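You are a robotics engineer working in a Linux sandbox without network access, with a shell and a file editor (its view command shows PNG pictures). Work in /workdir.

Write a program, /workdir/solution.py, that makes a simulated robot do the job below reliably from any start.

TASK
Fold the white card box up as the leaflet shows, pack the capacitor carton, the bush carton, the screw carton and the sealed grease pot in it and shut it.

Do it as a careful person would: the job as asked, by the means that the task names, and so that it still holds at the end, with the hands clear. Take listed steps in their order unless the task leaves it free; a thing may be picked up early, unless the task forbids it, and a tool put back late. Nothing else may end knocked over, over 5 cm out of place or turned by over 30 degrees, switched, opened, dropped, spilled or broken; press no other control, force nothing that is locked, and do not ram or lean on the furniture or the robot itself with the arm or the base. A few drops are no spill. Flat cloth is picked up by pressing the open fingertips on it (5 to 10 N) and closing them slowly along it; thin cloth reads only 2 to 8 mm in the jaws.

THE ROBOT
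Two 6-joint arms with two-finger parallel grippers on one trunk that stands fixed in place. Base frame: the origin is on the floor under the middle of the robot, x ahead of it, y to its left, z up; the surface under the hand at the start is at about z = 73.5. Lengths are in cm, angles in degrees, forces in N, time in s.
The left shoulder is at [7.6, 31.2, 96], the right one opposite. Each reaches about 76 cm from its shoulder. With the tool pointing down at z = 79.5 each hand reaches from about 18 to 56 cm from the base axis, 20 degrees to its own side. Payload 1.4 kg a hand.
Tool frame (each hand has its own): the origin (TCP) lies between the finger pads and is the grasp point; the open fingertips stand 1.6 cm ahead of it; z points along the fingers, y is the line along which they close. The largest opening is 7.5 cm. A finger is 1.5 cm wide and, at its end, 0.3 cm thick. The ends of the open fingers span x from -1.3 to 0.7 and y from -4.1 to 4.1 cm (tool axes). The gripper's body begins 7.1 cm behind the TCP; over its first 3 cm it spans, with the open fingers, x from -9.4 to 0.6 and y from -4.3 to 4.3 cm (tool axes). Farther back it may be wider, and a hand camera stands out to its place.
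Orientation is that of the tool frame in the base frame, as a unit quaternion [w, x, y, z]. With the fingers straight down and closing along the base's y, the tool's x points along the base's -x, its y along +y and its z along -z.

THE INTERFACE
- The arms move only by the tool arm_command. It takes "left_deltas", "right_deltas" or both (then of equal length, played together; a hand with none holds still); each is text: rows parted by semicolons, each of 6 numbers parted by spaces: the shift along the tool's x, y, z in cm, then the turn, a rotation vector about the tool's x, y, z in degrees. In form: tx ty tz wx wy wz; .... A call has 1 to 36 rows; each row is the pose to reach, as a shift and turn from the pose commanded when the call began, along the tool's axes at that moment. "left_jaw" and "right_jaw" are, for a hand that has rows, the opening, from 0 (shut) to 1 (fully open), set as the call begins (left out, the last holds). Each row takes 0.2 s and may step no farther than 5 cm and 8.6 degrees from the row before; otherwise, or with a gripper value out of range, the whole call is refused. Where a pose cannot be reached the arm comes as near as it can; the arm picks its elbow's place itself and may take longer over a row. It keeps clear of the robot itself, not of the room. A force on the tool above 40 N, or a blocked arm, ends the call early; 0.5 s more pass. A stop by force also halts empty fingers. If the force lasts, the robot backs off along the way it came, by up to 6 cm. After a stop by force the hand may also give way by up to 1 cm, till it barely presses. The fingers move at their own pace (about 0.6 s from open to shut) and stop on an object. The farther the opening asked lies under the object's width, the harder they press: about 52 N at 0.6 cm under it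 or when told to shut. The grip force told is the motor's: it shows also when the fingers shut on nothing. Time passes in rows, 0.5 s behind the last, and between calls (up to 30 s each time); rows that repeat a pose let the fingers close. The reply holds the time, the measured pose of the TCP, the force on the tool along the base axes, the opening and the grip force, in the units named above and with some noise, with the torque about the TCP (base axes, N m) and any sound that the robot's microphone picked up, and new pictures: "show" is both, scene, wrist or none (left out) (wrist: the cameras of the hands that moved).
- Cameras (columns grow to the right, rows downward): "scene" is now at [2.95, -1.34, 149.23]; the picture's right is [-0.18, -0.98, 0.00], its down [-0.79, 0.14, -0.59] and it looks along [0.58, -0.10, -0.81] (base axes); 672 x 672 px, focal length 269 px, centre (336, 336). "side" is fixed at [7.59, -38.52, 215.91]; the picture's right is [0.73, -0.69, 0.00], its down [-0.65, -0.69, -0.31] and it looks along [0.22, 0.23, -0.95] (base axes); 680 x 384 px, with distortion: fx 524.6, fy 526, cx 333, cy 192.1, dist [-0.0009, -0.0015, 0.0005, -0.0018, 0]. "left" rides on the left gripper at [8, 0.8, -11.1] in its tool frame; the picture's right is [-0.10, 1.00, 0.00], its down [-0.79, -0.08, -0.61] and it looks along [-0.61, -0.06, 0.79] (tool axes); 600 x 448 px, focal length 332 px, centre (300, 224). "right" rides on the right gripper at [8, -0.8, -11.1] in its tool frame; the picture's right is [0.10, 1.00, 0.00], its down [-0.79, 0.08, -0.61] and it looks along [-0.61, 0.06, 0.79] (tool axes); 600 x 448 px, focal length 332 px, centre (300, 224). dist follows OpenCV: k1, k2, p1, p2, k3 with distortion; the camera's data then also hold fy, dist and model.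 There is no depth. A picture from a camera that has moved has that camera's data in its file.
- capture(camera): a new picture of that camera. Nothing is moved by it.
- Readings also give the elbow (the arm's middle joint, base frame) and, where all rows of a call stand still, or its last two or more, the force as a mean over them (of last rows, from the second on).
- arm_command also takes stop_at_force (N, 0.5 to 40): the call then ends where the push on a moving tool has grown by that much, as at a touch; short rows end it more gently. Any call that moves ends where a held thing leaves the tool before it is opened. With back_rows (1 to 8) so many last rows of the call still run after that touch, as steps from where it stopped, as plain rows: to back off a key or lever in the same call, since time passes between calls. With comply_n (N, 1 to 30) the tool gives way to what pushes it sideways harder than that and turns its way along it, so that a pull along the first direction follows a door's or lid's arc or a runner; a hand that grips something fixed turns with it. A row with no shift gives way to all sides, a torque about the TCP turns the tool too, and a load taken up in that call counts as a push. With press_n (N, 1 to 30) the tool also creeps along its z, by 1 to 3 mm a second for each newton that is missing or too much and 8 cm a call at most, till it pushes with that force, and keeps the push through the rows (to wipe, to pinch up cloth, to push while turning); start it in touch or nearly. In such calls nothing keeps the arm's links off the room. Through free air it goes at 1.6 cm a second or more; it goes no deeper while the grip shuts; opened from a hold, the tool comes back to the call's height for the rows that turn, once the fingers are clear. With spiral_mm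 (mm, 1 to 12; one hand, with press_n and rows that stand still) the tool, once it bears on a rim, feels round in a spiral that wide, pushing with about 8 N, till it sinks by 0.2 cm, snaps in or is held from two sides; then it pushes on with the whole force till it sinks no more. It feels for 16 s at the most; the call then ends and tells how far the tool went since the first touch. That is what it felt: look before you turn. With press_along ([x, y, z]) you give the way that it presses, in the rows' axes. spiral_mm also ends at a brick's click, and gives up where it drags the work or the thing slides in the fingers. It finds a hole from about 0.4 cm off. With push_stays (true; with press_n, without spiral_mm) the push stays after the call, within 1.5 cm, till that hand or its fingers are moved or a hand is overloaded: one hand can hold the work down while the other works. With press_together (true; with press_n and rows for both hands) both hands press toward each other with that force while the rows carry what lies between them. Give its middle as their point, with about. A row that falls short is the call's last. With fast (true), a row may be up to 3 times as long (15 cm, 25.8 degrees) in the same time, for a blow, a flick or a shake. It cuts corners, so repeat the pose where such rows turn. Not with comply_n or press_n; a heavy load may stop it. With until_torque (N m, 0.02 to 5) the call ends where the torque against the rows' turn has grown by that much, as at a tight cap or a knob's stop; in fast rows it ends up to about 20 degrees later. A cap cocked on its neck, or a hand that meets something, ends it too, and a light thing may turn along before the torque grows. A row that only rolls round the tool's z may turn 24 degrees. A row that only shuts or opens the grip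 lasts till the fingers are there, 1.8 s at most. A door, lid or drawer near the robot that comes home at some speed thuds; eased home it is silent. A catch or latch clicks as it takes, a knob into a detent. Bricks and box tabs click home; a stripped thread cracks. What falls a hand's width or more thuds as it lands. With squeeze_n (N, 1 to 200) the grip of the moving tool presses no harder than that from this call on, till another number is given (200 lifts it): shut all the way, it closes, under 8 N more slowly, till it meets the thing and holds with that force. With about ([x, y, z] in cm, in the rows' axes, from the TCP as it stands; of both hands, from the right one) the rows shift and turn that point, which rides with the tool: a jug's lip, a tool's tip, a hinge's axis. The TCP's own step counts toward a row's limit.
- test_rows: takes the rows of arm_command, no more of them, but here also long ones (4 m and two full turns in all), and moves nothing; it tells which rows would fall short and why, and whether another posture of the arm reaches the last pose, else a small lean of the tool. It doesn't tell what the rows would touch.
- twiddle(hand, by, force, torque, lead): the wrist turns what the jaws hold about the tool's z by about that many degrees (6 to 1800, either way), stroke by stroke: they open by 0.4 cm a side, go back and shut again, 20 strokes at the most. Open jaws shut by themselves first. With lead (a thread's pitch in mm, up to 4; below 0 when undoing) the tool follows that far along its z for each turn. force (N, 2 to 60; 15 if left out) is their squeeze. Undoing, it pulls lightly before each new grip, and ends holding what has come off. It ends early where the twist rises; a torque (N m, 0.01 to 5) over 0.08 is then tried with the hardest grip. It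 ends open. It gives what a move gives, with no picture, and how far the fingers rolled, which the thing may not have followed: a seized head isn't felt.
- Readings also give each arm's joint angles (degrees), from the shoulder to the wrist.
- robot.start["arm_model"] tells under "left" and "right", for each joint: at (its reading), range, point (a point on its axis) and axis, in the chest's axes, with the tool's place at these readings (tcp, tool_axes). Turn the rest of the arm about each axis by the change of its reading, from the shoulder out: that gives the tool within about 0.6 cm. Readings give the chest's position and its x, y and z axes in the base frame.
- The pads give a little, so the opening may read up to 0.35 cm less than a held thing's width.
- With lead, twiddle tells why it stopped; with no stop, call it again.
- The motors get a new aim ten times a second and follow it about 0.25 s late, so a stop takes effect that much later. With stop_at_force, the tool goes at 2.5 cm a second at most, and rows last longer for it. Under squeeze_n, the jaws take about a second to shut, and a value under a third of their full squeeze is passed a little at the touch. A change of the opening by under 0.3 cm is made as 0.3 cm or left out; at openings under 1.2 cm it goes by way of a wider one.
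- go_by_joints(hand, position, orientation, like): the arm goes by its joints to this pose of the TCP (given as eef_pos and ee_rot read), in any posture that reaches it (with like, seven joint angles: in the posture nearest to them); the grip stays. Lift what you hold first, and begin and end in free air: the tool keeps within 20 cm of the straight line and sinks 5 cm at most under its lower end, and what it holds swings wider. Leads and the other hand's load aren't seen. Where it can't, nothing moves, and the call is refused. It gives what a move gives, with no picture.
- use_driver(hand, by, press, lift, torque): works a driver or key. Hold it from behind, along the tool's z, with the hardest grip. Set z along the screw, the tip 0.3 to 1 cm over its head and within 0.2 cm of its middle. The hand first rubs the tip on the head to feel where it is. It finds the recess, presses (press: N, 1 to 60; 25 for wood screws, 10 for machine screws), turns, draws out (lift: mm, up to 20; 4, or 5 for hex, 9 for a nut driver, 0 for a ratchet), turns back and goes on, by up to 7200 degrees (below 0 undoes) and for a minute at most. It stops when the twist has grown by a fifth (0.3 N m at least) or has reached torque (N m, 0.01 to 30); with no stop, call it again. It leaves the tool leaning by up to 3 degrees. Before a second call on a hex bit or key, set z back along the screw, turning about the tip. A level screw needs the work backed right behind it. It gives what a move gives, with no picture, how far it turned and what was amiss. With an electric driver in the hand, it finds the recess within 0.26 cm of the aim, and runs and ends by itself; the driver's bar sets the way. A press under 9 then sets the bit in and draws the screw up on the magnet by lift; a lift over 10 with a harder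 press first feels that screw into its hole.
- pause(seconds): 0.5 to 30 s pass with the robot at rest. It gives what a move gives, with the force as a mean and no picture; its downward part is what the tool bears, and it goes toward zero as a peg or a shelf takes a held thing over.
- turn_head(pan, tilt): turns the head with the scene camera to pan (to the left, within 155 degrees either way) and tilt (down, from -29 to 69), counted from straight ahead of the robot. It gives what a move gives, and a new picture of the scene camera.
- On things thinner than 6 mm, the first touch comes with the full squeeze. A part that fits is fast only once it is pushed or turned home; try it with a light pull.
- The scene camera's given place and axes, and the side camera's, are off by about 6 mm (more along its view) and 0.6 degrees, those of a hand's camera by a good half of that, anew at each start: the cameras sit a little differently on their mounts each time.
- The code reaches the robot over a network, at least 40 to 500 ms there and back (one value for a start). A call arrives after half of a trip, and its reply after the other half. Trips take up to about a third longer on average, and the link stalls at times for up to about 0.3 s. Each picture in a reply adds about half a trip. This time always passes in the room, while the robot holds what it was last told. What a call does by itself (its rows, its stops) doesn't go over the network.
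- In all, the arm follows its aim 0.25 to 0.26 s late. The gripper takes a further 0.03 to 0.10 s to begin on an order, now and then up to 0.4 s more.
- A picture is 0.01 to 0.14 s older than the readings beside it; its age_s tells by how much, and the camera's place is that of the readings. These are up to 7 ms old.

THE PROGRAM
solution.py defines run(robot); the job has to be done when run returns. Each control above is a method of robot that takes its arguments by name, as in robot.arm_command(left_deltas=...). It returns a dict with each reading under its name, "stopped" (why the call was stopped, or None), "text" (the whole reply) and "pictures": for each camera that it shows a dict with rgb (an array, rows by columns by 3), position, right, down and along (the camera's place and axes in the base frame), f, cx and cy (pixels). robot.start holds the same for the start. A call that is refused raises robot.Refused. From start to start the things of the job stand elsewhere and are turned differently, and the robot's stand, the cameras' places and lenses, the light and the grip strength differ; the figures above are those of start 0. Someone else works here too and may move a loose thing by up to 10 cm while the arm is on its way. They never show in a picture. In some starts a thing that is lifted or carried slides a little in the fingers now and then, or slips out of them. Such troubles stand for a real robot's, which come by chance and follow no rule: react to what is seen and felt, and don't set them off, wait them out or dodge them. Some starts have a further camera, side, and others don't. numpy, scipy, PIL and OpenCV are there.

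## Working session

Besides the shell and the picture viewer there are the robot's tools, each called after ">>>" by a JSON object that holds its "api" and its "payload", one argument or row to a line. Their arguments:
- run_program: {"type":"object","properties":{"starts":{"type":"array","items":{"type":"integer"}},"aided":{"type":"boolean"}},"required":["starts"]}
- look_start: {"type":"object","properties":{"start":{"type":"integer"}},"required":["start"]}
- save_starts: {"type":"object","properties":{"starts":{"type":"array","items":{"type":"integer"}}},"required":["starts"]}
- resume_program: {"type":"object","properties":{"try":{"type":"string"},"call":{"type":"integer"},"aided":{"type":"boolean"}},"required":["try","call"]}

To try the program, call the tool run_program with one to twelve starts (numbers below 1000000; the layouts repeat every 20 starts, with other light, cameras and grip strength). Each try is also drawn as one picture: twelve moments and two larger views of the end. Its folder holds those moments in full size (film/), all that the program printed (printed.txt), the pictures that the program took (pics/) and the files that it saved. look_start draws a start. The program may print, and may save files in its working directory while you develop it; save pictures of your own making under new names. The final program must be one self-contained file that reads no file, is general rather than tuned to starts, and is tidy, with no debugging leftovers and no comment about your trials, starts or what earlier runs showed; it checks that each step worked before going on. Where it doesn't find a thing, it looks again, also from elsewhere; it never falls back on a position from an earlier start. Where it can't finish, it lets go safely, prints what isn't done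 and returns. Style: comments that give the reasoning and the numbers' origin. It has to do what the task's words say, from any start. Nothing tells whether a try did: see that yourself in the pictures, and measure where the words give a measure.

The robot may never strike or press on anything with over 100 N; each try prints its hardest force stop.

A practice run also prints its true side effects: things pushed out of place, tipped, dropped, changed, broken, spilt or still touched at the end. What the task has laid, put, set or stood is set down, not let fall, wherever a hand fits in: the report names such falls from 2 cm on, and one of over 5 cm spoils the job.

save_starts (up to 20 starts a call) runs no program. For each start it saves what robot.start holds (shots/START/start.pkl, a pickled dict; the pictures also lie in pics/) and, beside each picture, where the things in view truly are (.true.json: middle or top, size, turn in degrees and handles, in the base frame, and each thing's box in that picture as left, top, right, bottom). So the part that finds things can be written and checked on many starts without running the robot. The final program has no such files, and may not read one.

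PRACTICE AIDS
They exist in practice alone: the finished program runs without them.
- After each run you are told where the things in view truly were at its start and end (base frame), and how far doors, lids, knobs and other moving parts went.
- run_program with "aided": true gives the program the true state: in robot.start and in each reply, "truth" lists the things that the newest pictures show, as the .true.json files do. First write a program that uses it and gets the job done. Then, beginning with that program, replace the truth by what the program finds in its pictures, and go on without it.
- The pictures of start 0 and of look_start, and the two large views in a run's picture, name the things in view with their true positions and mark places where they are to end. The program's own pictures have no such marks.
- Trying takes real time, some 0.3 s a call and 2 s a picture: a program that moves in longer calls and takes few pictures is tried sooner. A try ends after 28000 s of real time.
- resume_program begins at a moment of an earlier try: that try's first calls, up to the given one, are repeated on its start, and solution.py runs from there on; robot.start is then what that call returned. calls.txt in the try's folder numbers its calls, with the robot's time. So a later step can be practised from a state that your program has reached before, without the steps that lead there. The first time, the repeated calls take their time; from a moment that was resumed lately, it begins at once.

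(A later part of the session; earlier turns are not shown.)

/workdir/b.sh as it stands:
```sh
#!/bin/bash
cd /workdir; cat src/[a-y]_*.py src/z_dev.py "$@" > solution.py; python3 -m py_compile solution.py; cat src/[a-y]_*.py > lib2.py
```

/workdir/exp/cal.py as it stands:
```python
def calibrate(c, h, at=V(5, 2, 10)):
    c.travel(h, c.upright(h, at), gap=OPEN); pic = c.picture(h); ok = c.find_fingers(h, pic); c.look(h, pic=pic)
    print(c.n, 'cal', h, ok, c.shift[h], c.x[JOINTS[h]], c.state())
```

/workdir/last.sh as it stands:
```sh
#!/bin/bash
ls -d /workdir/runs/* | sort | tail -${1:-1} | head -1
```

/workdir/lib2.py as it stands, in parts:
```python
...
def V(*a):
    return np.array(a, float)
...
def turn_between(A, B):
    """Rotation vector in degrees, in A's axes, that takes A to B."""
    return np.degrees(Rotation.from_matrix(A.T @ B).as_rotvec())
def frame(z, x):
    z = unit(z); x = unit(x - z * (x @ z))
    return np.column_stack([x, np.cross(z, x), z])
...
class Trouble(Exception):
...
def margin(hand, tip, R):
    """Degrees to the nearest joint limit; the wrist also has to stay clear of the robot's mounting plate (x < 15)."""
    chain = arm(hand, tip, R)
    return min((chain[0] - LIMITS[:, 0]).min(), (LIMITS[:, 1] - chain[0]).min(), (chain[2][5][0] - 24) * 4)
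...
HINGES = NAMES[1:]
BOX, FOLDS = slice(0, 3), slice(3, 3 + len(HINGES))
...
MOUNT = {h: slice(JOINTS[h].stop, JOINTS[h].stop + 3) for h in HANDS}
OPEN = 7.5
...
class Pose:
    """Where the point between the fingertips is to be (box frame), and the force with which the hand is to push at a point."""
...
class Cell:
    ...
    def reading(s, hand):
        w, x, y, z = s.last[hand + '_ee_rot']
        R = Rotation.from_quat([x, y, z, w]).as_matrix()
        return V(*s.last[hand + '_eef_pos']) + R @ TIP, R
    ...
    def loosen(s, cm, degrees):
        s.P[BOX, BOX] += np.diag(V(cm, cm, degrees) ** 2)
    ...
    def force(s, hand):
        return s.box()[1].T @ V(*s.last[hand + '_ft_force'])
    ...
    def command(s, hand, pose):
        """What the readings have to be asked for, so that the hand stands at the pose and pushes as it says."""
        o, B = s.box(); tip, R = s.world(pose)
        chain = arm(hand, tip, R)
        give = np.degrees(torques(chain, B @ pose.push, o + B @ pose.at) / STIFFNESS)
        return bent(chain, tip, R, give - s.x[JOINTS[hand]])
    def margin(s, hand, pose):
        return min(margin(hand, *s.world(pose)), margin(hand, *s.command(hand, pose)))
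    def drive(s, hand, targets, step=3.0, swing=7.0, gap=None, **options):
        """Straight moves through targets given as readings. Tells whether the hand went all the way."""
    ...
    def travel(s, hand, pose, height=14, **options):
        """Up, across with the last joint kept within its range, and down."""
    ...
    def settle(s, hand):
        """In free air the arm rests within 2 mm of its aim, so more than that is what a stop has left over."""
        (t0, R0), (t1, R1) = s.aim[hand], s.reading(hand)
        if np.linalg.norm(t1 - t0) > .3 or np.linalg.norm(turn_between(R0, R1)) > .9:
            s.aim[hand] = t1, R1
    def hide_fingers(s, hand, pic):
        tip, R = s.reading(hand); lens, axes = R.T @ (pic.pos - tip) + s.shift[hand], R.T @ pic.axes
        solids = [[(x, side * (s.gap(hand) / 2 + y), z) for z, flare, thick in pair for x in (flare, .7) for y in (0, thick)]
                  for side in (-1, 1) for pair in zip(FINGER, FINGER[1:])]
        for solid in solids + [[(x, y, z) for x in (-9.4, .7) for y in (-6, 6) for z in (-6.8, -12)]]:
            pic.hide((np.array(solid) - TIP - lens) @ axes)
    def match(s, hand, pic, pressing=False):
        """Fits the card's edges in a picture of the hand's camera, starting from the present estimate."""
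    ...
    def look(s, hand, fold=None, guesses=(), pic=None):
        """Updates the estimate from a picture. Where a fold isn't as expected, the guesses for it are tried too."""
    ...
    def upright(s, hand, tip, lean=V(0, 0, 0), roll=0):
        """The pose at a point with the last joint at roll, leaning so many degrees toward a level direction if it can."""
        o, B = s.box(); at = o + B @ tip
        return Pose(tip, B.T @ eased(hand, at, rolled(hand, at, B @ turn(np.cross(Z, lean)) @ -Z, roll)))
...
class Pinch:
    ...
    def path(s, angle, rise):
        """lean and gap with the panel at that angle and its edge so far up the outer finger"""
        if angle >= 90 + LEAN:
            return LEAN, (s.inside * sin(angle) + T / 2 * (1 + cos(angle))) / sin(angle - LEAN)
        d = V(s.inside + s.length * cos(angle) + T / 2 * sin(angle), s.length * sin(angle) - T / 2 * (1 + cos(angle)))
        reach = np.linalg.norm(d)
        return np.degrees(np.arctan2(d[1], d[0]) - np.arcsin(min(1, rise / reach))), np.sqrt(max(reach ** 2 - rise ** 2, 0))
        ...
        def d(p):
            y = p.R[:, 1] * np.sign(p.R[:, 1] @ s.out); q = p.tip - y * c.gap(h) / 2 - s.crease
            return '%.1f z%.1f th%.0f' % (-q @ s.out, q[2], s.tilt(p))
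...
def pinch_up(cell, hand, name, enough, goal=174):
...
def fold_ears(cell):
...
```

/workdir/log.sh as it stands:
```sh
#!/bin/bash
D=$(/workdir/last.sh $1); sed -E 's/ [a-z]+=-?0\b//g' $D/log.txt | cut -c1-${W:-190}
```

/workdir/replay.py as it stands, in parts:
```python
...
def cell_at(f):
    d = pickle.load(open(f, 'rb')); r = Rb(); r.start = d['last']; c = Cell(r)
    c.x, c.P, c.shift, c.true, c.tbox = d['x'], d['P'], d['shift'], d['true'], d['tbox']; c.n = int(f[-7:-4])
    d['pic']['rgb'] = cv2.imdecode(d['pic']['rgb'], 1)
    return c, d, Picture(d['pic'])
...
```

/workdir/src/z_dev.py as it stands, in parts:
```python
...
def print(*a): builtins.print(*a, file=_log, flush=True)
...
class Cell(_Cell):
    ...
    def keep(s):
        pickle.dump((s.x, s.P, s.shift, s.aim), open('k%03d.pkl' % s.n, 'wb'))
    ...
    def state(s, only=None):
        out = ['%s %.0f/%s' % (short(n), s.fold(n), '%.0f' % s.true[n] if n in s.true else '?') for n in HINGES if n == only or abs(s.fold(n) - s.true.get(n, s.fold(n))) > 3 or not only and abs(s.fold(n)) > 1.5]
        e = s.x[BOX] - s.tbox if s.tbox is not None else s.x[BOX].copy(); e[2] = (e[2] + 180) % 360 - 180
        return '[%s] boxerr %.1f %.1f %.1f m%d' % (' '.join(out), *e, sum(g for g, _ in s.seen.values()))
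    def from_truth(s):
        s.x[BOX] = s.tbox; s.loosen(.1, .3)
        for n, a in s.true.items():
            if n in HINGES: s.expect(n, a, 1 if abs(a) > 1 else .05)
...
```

```bash
cd /workdir && head -30 runs/052_start5/log.txt | cut -c1-200; ls runs/052_start5/film runs/052_start5/pics | head -60; python3 -c "
import cv2,numpy as np
ims=[cv2.imread('runs/052_start5/v%d.jpg'%n) for n in (190,202,215,224)]
cv2.imwrite('tmp/a.png',np.vstack([np.hstack(ims[:2]),np.hstack(ims[2:])]))"
```

```text
178 cal left True [-0.25 -0.08  0.48] [ 0.06 -0.02  0.04 -0.92  0.38  1.35] [inner 22/22 near 83/83 nf -4/-2 nb -5/-2 far 87/86 ff -8/-8 fb -7/-8] boxerr 0.3 0.0 -0.2 m186
181 pin left [-0.97 -4.7  23.6 ] sink 0.00 [ 2.4  -7.96 -0.1 ]
187 clamp [-0.85 -0.11  0.1 ] 1.08 [nb -2/167] boxerr 0.4 -0.2 -0.0 m180
194 clamp [-2.45  1.38 -0.6 ] 1.04 [near 83/78 fb -8/170] boxerr 0.5 -0.2 -0.1 m140
200 pin left [-1.64 -3.11 22.  ] sink 0.00 [ -6.2  -18.28  -0.08]
206 clamp [-2.5  -1.07 -1.  ] 1.08 [top 1/-5 inner 22/1 nf -4/168 far 86/79 fb 85/92] boxerr 0.3 0.2 -0.1 m20
213 pin left [ 2.04 -2.73 18.4 ] sink 0.30 [  7.28 -18.54  -0.48]
219 clamp [-1.82 -2.56 -0.4 ] 1.12 [front -0/-34 inner 22/13 back -0/9 lid -0/8 near 83/73 nb 92/106 ff -9/-8 fb 85/92] boxerr 0.6 -15.3 -70.1 m0
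228 near back UNSURE +5 (0, 17) 10.0 [front -0/-18 inner 22/14 near 83/73 nb 85/91 ff 85/-8 fb 85/92] boxerr 8.3 -14.6 -72.1 m0
233 near front UNSURE +5 (0, 17) 10.0 [front -0/-18 inner 22/14 near 83/73 nf 85/88 nb 85/91 ff 85/-8 fb 85/92] boxerr 8.3 -14.6 -72.1 m3
238 far back UNSURE +5 (0, 20) 10.0 [front -0/-18 inner 22/14 near 83/73 nb 85/91 ff 85/-8 fb 85/92] boxerr 8.3 -14.6 -72.1 m0
243 far front UNSURE +5 (1, 26) 10.0 [front -0/-18 inner 22/14 near 83/73 nb 85/91 ff 85/-8 fb 85/92] boxerr 8.3 -14.6 -72.1 m1
[front -0/-18 inner 22/14 near 83/73 nf 85/88 nb 85/91 far 86/86 ff 85/-8 fb 85/92] boxerr 8.3 -14.6 -72.1 m1
256 inner UNSURE +5 (10, 54) 10.0 [front 0/-17 top 14/-1 inner 27/14 nb 85/72 ff 85/-8 fb 85/92] boxerr 8.1 -13.5 -67.1 m10
269 inner UNSURE +5 (10, 54) 10.0 [front 0/-17 top 16/-1 inner 31/14 nb 85/72 ff 85/-8 fb 85/92] boxerr 8.1 -13.4 -67.1 m10
282 inner UNSURE +5 (12, 53) 10.0 [front 0/-17 top 17/-1 inner 35/14 nb 85/72 ff 85/-8 fb 85/92] boxerr 8.1 -13.4 -67.1 m12
295 inner UNSURE +5 (8, 53) 10.0 [front 0/-17 top 20/-1 inner 40/14 nb 85/72 ff 85/-8 fb 85/92] boxerr 8.0 -13.3 -66.1 m8
308 inner UNSURE +5 (8, 53) 10.0 [front 0/-17 top 22/-1 inner 45/14 nb 85/72 ff 85/-8 fb 85/92] boxerr 8.0 -13.2 -66.1 m8
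322 inner UNSURE +5 (3, 52) 10.0 [front 0/-17 top 29/-1 inner 57/14 nb 85/68 ff 85/-8 fb 85/92] boxerr 8.0 -13.2 -66.1 m3
327 pin right [-0.87  1.12 19.2 ] sink 0.22 [ 3.26  1.83 -0.05]
330 hover lead [-17.99   7.71] trail [-20.02   6.41] [0. 0. 2.] 0 front -17 top -1 inner 14 near 81 far 86 nf 88 ff -8
333 grasp lead [-15.93   1.99] trail [-15.93   1.99] [-1.  2. -1.] 34 front -17 top -1 inner 14 near 81 far 86 nf 88 ff -8
336 24 [ 0. -0.  2.] 24 lead [-14.83   4.86] trail [-14.83   4.86] [ 2. -5.  1.] 34 front -17 top -1 inner 14 near 81 far 86 nf 88 ff -8
339 48 [ 0. -0.  1.] 27 lead [-12.77   6.97] trail [-12.77   6.97] [ 2. -5.  0.] 34 front -17 top -1 inner 14 near 81 far 86 nf 88 ff -8
343 73 [-0.  0.  0.] 29 lead [-10.43   8.19] trail [-10.43   8.19] [ 1. -4. -0.] 34 front -17 top -1 inner 14 near 81 far 86 nf 88 ff -8
345 73 [-0.  0. -0.] 29 lead [-10.43   8.19] trail [-10.43   8.19] [ 2. -4.  0.] 34 front -17 top -1 inner 14 near 81 far 86 nf 88 ff -8
347 back lead [-13.75   5.81] trail [-13.75   5.81] [-1.  4. -1.] 34 front -17 top -1 inner 14 near 81 far 86 nf 88 ff -8
349 let go lead [-12.71  11.69] trail [-15.69  11.43] [-1.  2. -3.] 0 front -17 top -1 inner 14 near 81 far 86 nf 88 ff -8
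351 open lead [-16.83   7.41] trail [-20.98   3.85] [0. 1. 4.] 0 front -17 top -1 inner 14 near 81 far 83 nf 88 ff -8
353 (36, 4, 52) [ 0.  1. -1.] lead [-13.27   8.05] trail [-17.44   4.45] [-0.  1.  2.] 0 front -17 top -1 inner 14 near 81 far 83 nf 88 ff -8
runs/052_start5/film:
00_202s.png
01_226s.png
02_253s.png
03_268s.png
04_304s.png
05_345s.png
06_387s.png
07_431s.png
08_480s.png
09_507s.png
10_564s.png
11_602s.png

runs/052_start5/pics:
208_right.json
208_right.png
212_left.json
212_left.png
218_right.json
218_right.png
226_right.json
226_right.png
240_right.json
240_right.png
254_right.json
254_right.png
265_right.json
265_right.png
267_right.json
267_right.png
269_right.json
269_right.png
270_right.json
270_right.png
272_right.json
272_right.png
274_right.json
274_right.png
275_right.json
275_right.png
278_right.json
278_right.png
280_right.json
280_right.png
281_right.json
281_right.png
283_right.json
283_right.png
285_right.json
285_right.png
287_right.json
287_right.png
295_right.json
295_right.png
297_right.json
297_right.png
299_right.json
299_right.png
309_right.json
```

View /workdir/tmp/a.png

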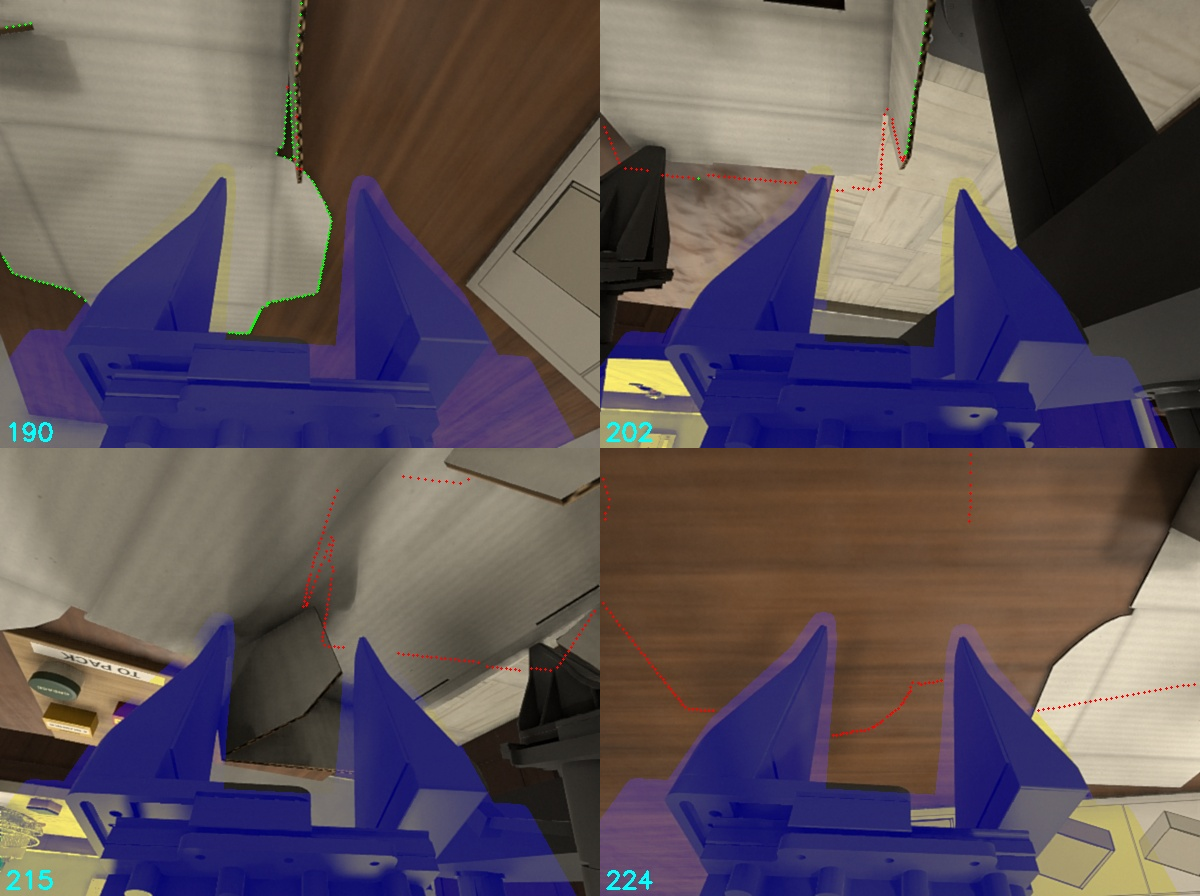

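```bash
cd /workdir && python3 -c "
import cv2,numpy as np
ims=[cv2.imread('runs/052_start5/film/'+n) for n in ('04_304s.png','05_345s.png','06_387s.png')]
print(ims[0].shape)
cv2.imwrite('tmp/a.png',np.hstack(ims))"; sed -n 1,5p runs/052_start5/printed.txt | cut -c1-300
```

```text
(400, 640, 3)
```

View /workdir/tmp/a.png

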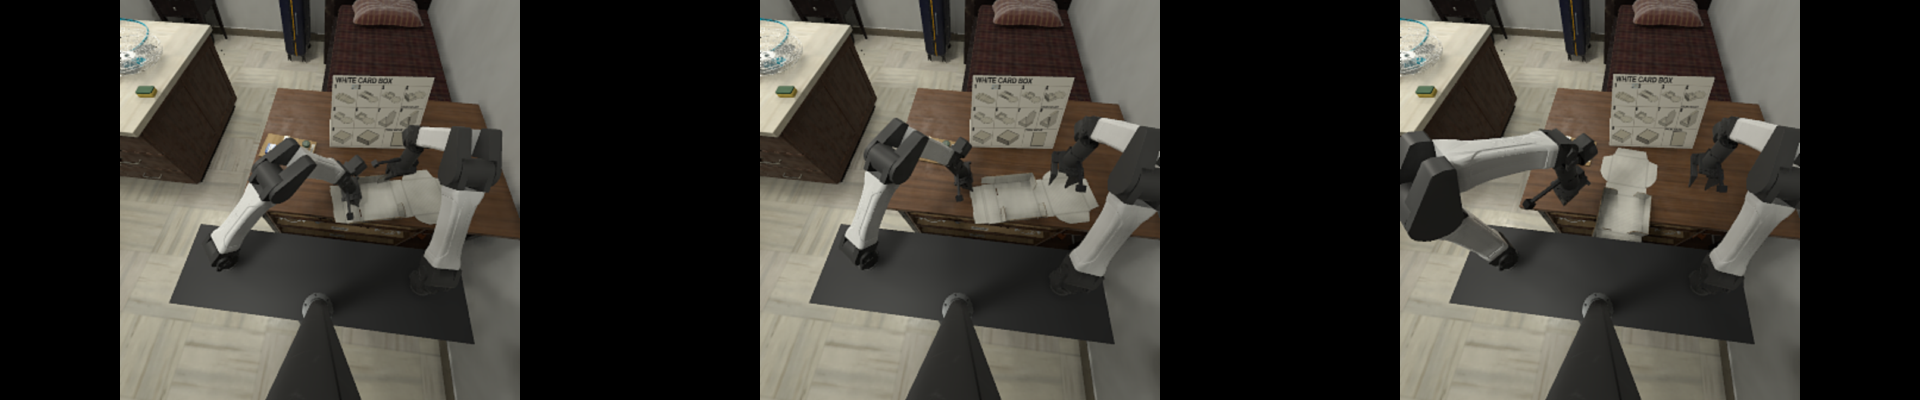

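```bash
cd /workdir
cat > src/f_place.py <<'E'
def drag(cell, goal, hand='right'):
    """Slides the card over the table under the open fingertips."""
    for _ in range(6):
        start = cell.x[BOX].copy(); error = goal - start; error[2] = (error[2] + 180) % 360 - 180
        if np.linalg.norm(error[:2]) < 1 and abs(error[2]) < 2.5:
            return
        R = max((frame(-Z, x) for x in (X, Y, -X, -Y)), key=lambda R: cell.margin(hand, Pose(V(0, 0, 0), R)))
        spot = R[:, 0] * 1.0 + Z * T
        cell.travel(hand, Pose(spot + Z * .8, R), height=10, gap=OPEN)
        before = cell.reading(hand)
        length = np.linalg.norm(error[:2])
        aside = V(-error[1], error[0], 0) / max(length, .1) * np.sqrt(max((error[2] / 2) ** 2 - length ** 2, 0)) / 2
        way = []
        for f, side in ((0, 0), (0, 0), (0, 0), (0, 0), (0, 0), (0, 0), (.5, 1), (1, 0), (1, 0), (1, 0)):
            cell.x[BOX] = start + f * error + side * aside
            way.append(cell.command(hand, Pose(spot + Z * .8, R)))
        cell.drive(hand, way, step=1, press_n=6)
        after = cell.reading(hand); f = cell.force(hand)
        cell.drive(hand, [(cell.aim[hand][0] + Z * 3, cell.aim[hand][1])]); cell.settle(hand)
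        cell.x[BOX] = start + error; cell.loosen(.5 + .1 * length, 1 + .25 * abs(error[2]))
        cell.travel(hand, cell.upright(hand, V(4, 2, 12)), height=10)
        ok = cell.look(hand)
        print(cell.n, 'drag', error, 'hand', after[0] - before[0], turn_between(before[1], after[1]), f, 'got', cell.x[BOX] - start, ok, cell.state())
    raise Trouble('the card does not slide to its place')
E
cat > exp/p4.py <<'E'
def run(robot):
    c = Cell(robot); c.from_truth()
    calibrate(c, 'right')
    drag(c, V(44, -20, 165))
    drag(c, V(41.5, -20, 185))
    pinch_up(c, 'right', 'far', 82, 160)
    drag(c, V(43, -20, 185))
    pinch_up(c, 'right', 'near', 82, 160)
    drag(c, V(42, -20, 183)); c.keep()
    c.travel('right', c.upright('right', V(0, 25, 12)))
    calibrate(c, 'left', V(3, -6, 10))
    fold_ears(c); print(c.state())
E
./b.sh exp/cal.py exp/p4.py
```

```text
(no output)
```

>>> {"api": "run_program", "payload": {
  "starts": [5],
  "aided": true
}}

```text
start 5: the program crashed; ended at 174 s after 102 calls; force stops 0; side effects: none; picture: runs/053_start5/film.png
truly, at the start (base frame, cm): white card box middle [41.6, -18.5, 73.6], turned -171.0 degrees; capacitor carton middle [58.9, 30.7, 75.8], turned -7.0 degrees; white card box inside top [41.6, -18.7, 73.8], turned -171.0 degrees; bush carton middle [65.2, 24.0, 75.7], turned -7.0 degrees; screw carton middle [57.6, 19.8, 75.6], turned -7.0 degrees; sealed grease pot middle [64.0, 14.0, 75.7], turned -7.0 degrees; white card box right front ear middle [28.1, -9.2, 73.6], turned to -0.0 degrees (shut 90.0, open 0.0); white card box front wall middle [39.8, -7.3, 73.6], turned to -0.0 degrees (shut 90.0, open 0.0); white card box wall top middle [39.3, -4.4, 73.6], turned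 to -0.0 degrees (shut 90.0, open 0.0); white card box inner wall middle [38.9, -1.5, 73.6], turned to -0.0 degrees (shut 90.0, open 0.0); white card box right side middle [29.9, -20.4, 73.6], turned to 0.0 degrees (shut 90.0, open 0.0); white card box left front ear middle [51.4, -5.6, 73.6], turned to -0.0 degrees (shut 90.0, open 0.0); white card box left side middle [53.2, -16.7, 73.6], turned to 0.0 degrees (shut 90.0, open 0.0); white card box right back ear middle [31.7, -31.5, 73.6], turned to 0.0 degrees (shut 90.0, open 0.0); white card box back wall middle [43.3, -29.7, 73.6], turned to -0.0 degrees (shut 90.0, open 0.0); white card box left back ear middle [55.0, -27.8, 73.6], turned to 0.0 degrees (shut 90.0, open 0.0)
truly, at the end (base frame, cm): white card box middle [39.3, -20.7, 73.7], turned -171.0 degrees; capacitor carton middle [58.9, 30.7, 75.8], turned -7.0 degrees; white card box inside top [39.3, -20.9, 73.8], turned -171.0 degrees; bush carton middle [65.2, 24.0, 75.7], turned -7.0 degrees; screw carton middle [57.6, 19.8, 75.6], turned -7.0 degrees; sealed grease pot middle [64.0, 14.0, 75.7], turned -7.0 degrees; white card box left side middle [48.6, -19.2, 76.3], turned to 83.2 degrees (shut 90.0, open 0.0); white card box back wall middle [41.2, -31.9, 73.6], turned to -0.0 degrees (shut 90.0, open 0.0); white card box right side middle [27.7, -22.6, 73.7], turned to 0.0 degrees (shut 90.0, open 0.0); white card box left back ear middle [50.7, -30.2, 76.3], turned to -4.7 degrees (shut 90.0, open 0.0); white card box front wall middle [37.5, -9.5, 73.7], turned to 0.0 degrees (shut 90.0, open 0.0); white card box left front ear middle [47.0, -8.0, 76.3], turned to -4.6 degrees (shut 90.0, open 0.0); white card box right back ear middle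 [29.5, -33.7, 73.7], turned to 0.0 degrees (shut 90.0, open 0.0); white card box wall top middle [37.0, -6.6, 73.7], turned to -0.0 degrees (shut 90.0, open 0.0); white card box right front ear middle [25.8, -11.5, 73.7], turned to 0.0 degrees (shut 90.0, open 0.0); white card box inner wall middle [36.5, -3.7, 73.7], turned to -0.0 degrees (shut 90.0, open 0.0)
truly, parts that move: white card box right front ear turns from 90 (shut) to 0 (open) degrees: -0 at the start, -0 to -0 on the way, 0 at the end; white card box front wall turns from 90 (shut) to 0 (open) degrees: -0 at the start, -0 to 0.1 on the way, 0 at the end; white card box wall top turns from 90 (shut) to 0 (open) degrees: -0 at the start, -0 to -0 on the way, -0 at the end; white card box inner wall turns from 90 (shut) to 0 (open) degrees: -0 at the start, -0 to -0 on the way, -0 at the end; white card box right side turns from 90 (shut) to 0 (open) degrees: 0 at the start, 0 to 0 on the way, 0 at the end; white card box left front ear turns from 90 (shut) to 0 (open) degrees: -0 at the start, -19.7 to -0 on the way, -4.6 at the end; white card box left side turns from 90 (shut) to 0 (open) degrees: 0 at the start, 0 to 143.7 on the way, 83.2 at the end; white card box right back ear turns from 90 (shut) to 0 (open) degrees: 0 at the start, 0 to 0 on the way, 0 at the end
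Traceback (most recent call last):
  File "solution.py", line 707, in run
    drag(c, V(43, -20, 185))
    ~~~~^^^^^^^^^^^^^^^^^^^^
  File "solution.py", line 423, in drag
    raise Trouble('the card does not slide to its place')
<run_path>.Trouble: the card does not slide to its place
```

```bash
cd /workdir; W=200 ./log.sh
```

```text
2 cal right True [ 0.11  0.36 -0.24] [-0.65 -0.75  0.44 -0.31 -0.48  1.44] [] boxerr 0.0 0.0 0.0 m168
7 drag [  2.35  -1.54 -24.03] hand [ 2.58  0.44 -0.48] [-3.66 -0.02 25.03] [-0.55 -4.91  9.9 ] got [  2.35  -1.54 -24.03] False [] boxerr 0.3 -1.8 -20.0 m7
12 drag [-2.5  0.  20. ] hand [-1.43 -0.97 -0.69] [  1.54   2.7  -20.85] [0.78 3.14 8.3 ] got [-1.48 -0.33 21.53] True [] boxerr 0.1 -0.0 -0.5 m173
17 drag [-1.02  0.33 -1.53] hand [-0.25  0.12 -0.87] [ 0.09 -1.25  1.04] [-4.84  4.34 12.5 ] got [-0.19  0.08 -0.17] True [] boxerr 0.0 -0.0 -0.6 m171
29 far ok +3 (35, 35) 1.0 [far 16/17] boxerr 0.2 -0.0 0.1 m161
37 far ok +1 (41, 41) 1.3 [far 31/31] boxerr 0.2 -0.1 -0.5 m138
46 far ok +1 (41, 42) 1.2 [far 46/47] boxerr 0.2 -0.1 -0.4 m143
57 far ok +1 (33, 33) 1.9 [far 73/72] boxerr 0.2 0.0 -0.1 m112
   ! 68 stopped in row 3 (right hand): the held thing left the tool; the commanded pose is now the []
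72 far ok +3 (43, 43) 2.4 [far 106/83 ff 0/-5 fb -0/-5] boxerr 2.4 0.5 -0.4 m67
77 drag [ 1.58  0.55 -4.62] hand [ 0.01  0.22 -0.85] [0.27 3.71 3.68] [1.92 0.13 7.2 ] got [ 0.57  0.39 -6.78] True [far 105/83 ff 0/-5 fb -0/-5] boxerr 2.8 0.7 -7.2 m39
82 drag [1.01 0.17 2.16] hand [ 0.04  0.01 -0.81] [-0.2   2.39 -1.62] [0.03 0.4  8.6 ] got [-0.18 -0.43  1.52] True [far 105/83 ff 0/-5 fb -0/-5] boxerr 2.6 0.3 -5.6 m38
87 drag [1.19 0.6  0.64] hand [-0.13  0.21 -0.93] [-0.24  2.28 -0.94] [5.1  3.17 8.6 ] got [-0.14 -0.    0.26] True [far 104/83 ff 0/-5 fb -0/-5] boxerr 2.5 0.3 -5.4 m40
92 drag [1.33 0.6  0.38] hand [ 0.08  0.22 -0.76] [ 0.41  2.78 -0.36] [4.35 2.63 6.9 ] got [0.08 0.12 0.28] True [far 103/83 ff 0/-5 fb -0/-5] boxerr 2.5 0.3 -5.1 m41
97 drag [1.25 0.48 0.09] hand [ 0.01  0.06 -0.69] [ 0.42  2.67 -0.35] [4.89 3.09 6.4 ] got [-0.06 -0.03  0.02] True [far 103/83 ff 0/-5 fb -0/-5] boxerr 2.4 0.2 -4.1 m44
102 drag [1.31 0.5  0.07] hand [ 0.06  0.07 -0.82] [ 0.4   2.78 -0.24] [4.57 2.91 8.2 ] got [ 0.07  0.02 -0.18] True [far 102/83 ff 0/-5 fb -0/-5] boxerr 2.5 0.2 -4.3 m37
```

```bash
cd /workdir
cat replay.py; ls runs/053_start5/v*.jpg; python3 -c "
import cv2,numpy as np
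ims=[cv2.imread('runs/053_start5/v%03d.jpg'%n) for n in (57,70,72,77)]
cv2.imwrite('tmp/a.png',np.vstack([np.hstack(ims[:2]),np.hstack(ims[2:])]))"
```

```text
"""replay.py <run prefix> [calls...]: redo the looks of a run offline"""
import sys, glob, os, pickle
src = open('/workdir/lib2.py').read() + open('/workdir/src/z_dev.py').read().replace("_log = open('log.txt', 'w')", "_log = sys.stdout")
exec(src)
D = glob.glob('/workdir/runs/' + sys.argv[1] + '*')[0]; os.makedirs('/workdir/tmp/rp', exist_ok=True); os.chdir('/workdir/tmp/rp')
for f in glob.glob('v*.jpg'): os.remove(f)
class Rb: pass
def cell_at(f):
    d = pickle.load(open(f, 'rb')); r = Rb(); r.start = d['last']; c = Cell(r)
    c.x, c.P, c.shift, c.true, c.tbox = d['x'], d['P'], d['shift'], d['true'], d['tbox']; c.n = int(f[-7:-4])
    d['pic']['rgb'] = cv2.imdecode(d['pic']['rgb'], 1)
    return c, d, Picture(d['pic'])
if __name__ == '__main__':
    for f in sorted(glob.glob(D + '/s[0-9]*.pkl')):
        if len(sys.argv) > 2 and str(int(f[-7:-4])) not in sys.argv[2:]: continue
        c, d, pic = cell_at(f)
        ok = _Cell.look(c, d['hand'], d.get('fold'), d.get('guesses', ()), pic)
        print(c.n, d.get('fold'), ok, c.seen.get(d.get('fold')), c.state())
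    sys.path.append('/workdir'); import dev
    dev.sheet(sorted(glob.glob('v*.jpg'))[:9], '/workdir/tmp/a.png', cols=3, scale=.7)
runs/053_start5/v002.jpg
runs/053_start5/v007.jpg
runs/053_start5/v012.jpg
runs/053_start5/v017.jpg
runs/053_start5/v019.jpg
runs/053_start5/v027.jpg
runs/053_start5/v029.jpg
runs/053_start5/v037.jpg
runs/053_start5/v046.jpg
runs/053_start5/v057.jpg
runs/053_start5/v070.jpg
runs/053_start5/v072.jpg
runs/053_start5/v077.jpg
runs/053_start5/v082.jpg
runs/053_start5/v087.jpg
runs/053_start5/v092.jpg
runs/053_start5/v097.jpg
runs/053_start5/v102.jpg
```

View /workdir/tmp/a.png

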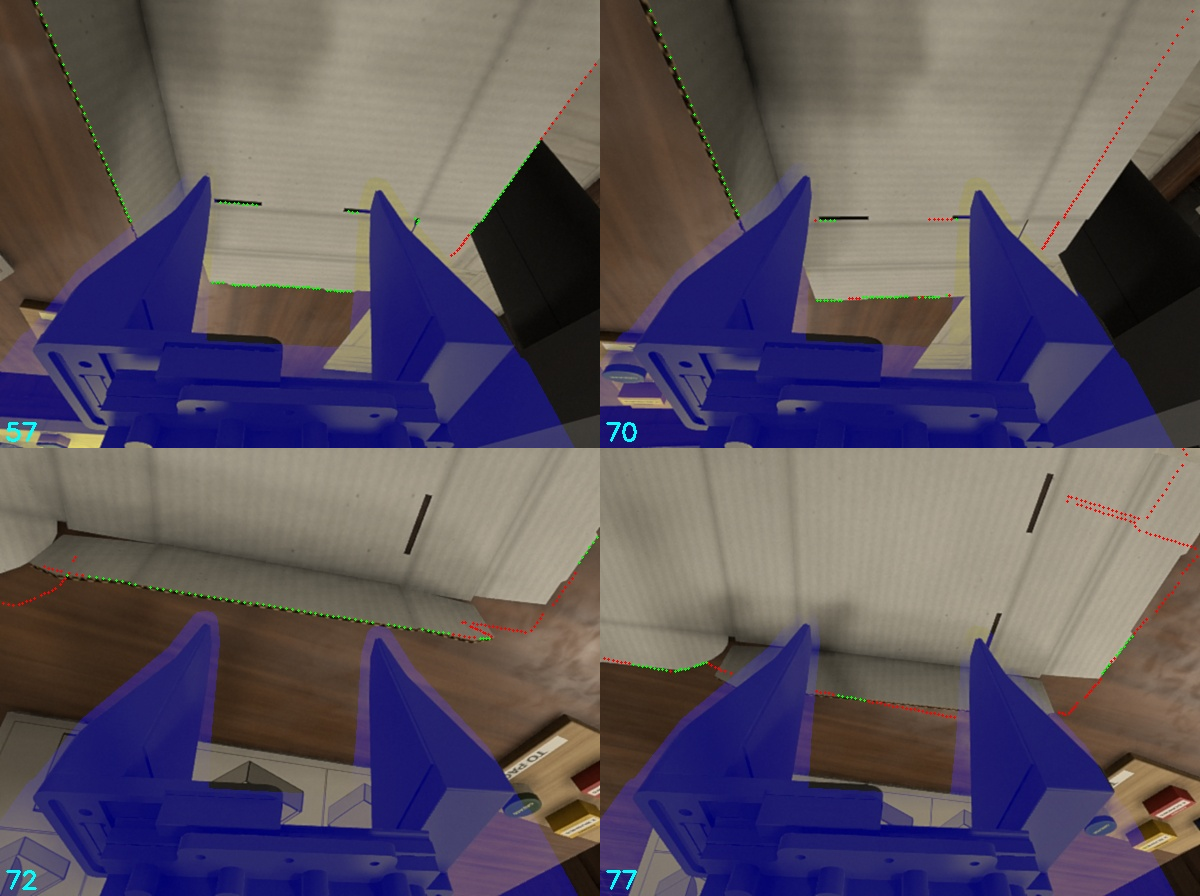

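```bash
cd /workdir && nproc && free -g | head -2 && df -h /workdir | tail -1 && cat > tmp/stat.py <<'E'
import sys, glob, os, time
os.environ['OMP_NUM_THREADS']='1'; os.environ['OPENBLAS_NUM_THREADS']='1'
sys.path.insert(0,'/workdir'); sys.argv=['x','053']
from replay import *
from multiprocessing import Pool
def one(f):
    try: c,d,pic=cell_at(f)
    except Exception as e: return None
    if len(c.x)!=MOUNT['right'].stop: return None
    h=d['hand']; c.hide_fingers(h,pic); out=[]
    t=time.time()
    for k in (0,1):
        if k: c.loosen(2.5,6)
        m=c.match(h,pic); e=m['x'][BOX]-c.tbox; e[2]=(e[2]+180)%360-180
        tot=sum(n for _,n in m['seen'].values())
        fe=abs(m['x'][FOLDS][HINGES.index(d['fold'])]-c.true.get(d['fold'],0)) if d.get('fold') else 0
        out+=[m['good'],tot,np.hypot(*e[:2]),abs(e[2]),fe]
    return f[14:17]+':'+f[-7:-4],out,time.time()-t
fs=sorted(sum([glob.glob('/workdir/runs/%03d*/s[0-9]*.pkl'%i) for i in (28,40,42,45,49,50,51,52,53)],[]))
R=[r for r in Pool(os.cpu_count()).map(one,fs) if r]
pickle.dump(R,open('/workdir/tmp/stat.pkl','wb'))
A=np.array([r[1] for r in R]); builtins.print(len(A),np.mean([r[2] for r in R]))
for k in (0,5):
    fr=A[:,k]/np.maximum(A[:,k+1],1); bad=(A[:,k+2]>1)|(A[:,k+3]>2.5)|(A[:,k+4]>8)
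    builtins.print('good',np.histogram(fr[~bad],np.arange(0,1.01,.1))[0]); builtins.print('bad ',np.histogram(fr[bad],np.arange(0,1.01,.1))[0])
for r in R:
    o=r[1]
    if o[0]>=25 and (o[2]>1 or o[3]>2.5 or o[4]>8 or o[0]/o[1]<.55) or o[5]>o[0]+12: builtins.print(r[0],np.round(o,1))
E
python3 tmp/stat.py
```

```text
2
               total        used        free      shared  buff/cache   available
Mem:               3           0           3           0           0           3
/dev/vda        252G  2.1G   80G   3% /
115 0.2925429696622102
good [ 0  1  1  2  1  2  6  8 16 30]
bad  [28  8  6  2  2  0  0  1  0  1]
good [ 0  0  0  0  0  1  8 10 17 30]
bad  [24 10  6  3  2  1  1  1  0  1]
028:076 [ 34.  100.    0.2   2.4   0.   66.   90.    0.4   0.5   0. ]
028:113 [ 49.  126.    3.8   0.3   0.   57.   84.    3.9   0.3   0. ]
040:161 [109.  140.    0.1   0.5  10.9 109.  140.    0.1   0.5  10.9]
042:132 [159.  180.    0.2   0.    0.  182.  183.    0.8   1.5   0. ]
042:169 [ 58.  123.    0.4   0.4   0.   44.  101.    1.3   0.2   0. ]
042:179 [124.  126.    0.3   0.3   8.2 124.  126.    0.3   0.3   8.2]
042:195 [ 66.  160.    1.7   0.5   0.   75.  164.    1.1   0.    0. ]
045:176 [ 54.  160.    0.5   3.8   4.9 124.  147.    0.3   0.1   0.6]
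049:249 [ 55.  161.    0.6   0.4   0.   53.  162.    1.1   1.6   0. ]
052:178 [186.  206.    0.3   0.2   0.  199.  208.    0.8   1.2   0. ]
053:007 [  7.  247.    1.6  21.5   0.  132.  206.    0.2   0.    0. ]
053:070 [ 24.  131.    2.4   2.5   0.3 107.  132.    0.1   0.1   0.4]
053:072 [ 67.  136.    2.5   0.4  22.4  69.  138.    2.6   0.4  23.1]
053:077 [ 39.  173.    2.9   7.2   0.   43.  172.    2.1   5.    0. ]
053:082 [ 38.  173.    2.6   5.6   0.   42.  170.    2.    4.9   0. ]
053:087 [ 40.  174.    2.5   5.4   0.   44.  170.    1.9   4.7   0. ]
053:092 [ 41.  172.    2.6   5.1   0.   51.  170.    2.    4.3   0. ]
053:097 [ 44.  175.    2.4   4.1   0.   51.  173.    1.8   3.4   0. ]
053:102 [ 37.  171.    2.5   4.3   0.   52.  170.    1.8   3.3   0. ]
```

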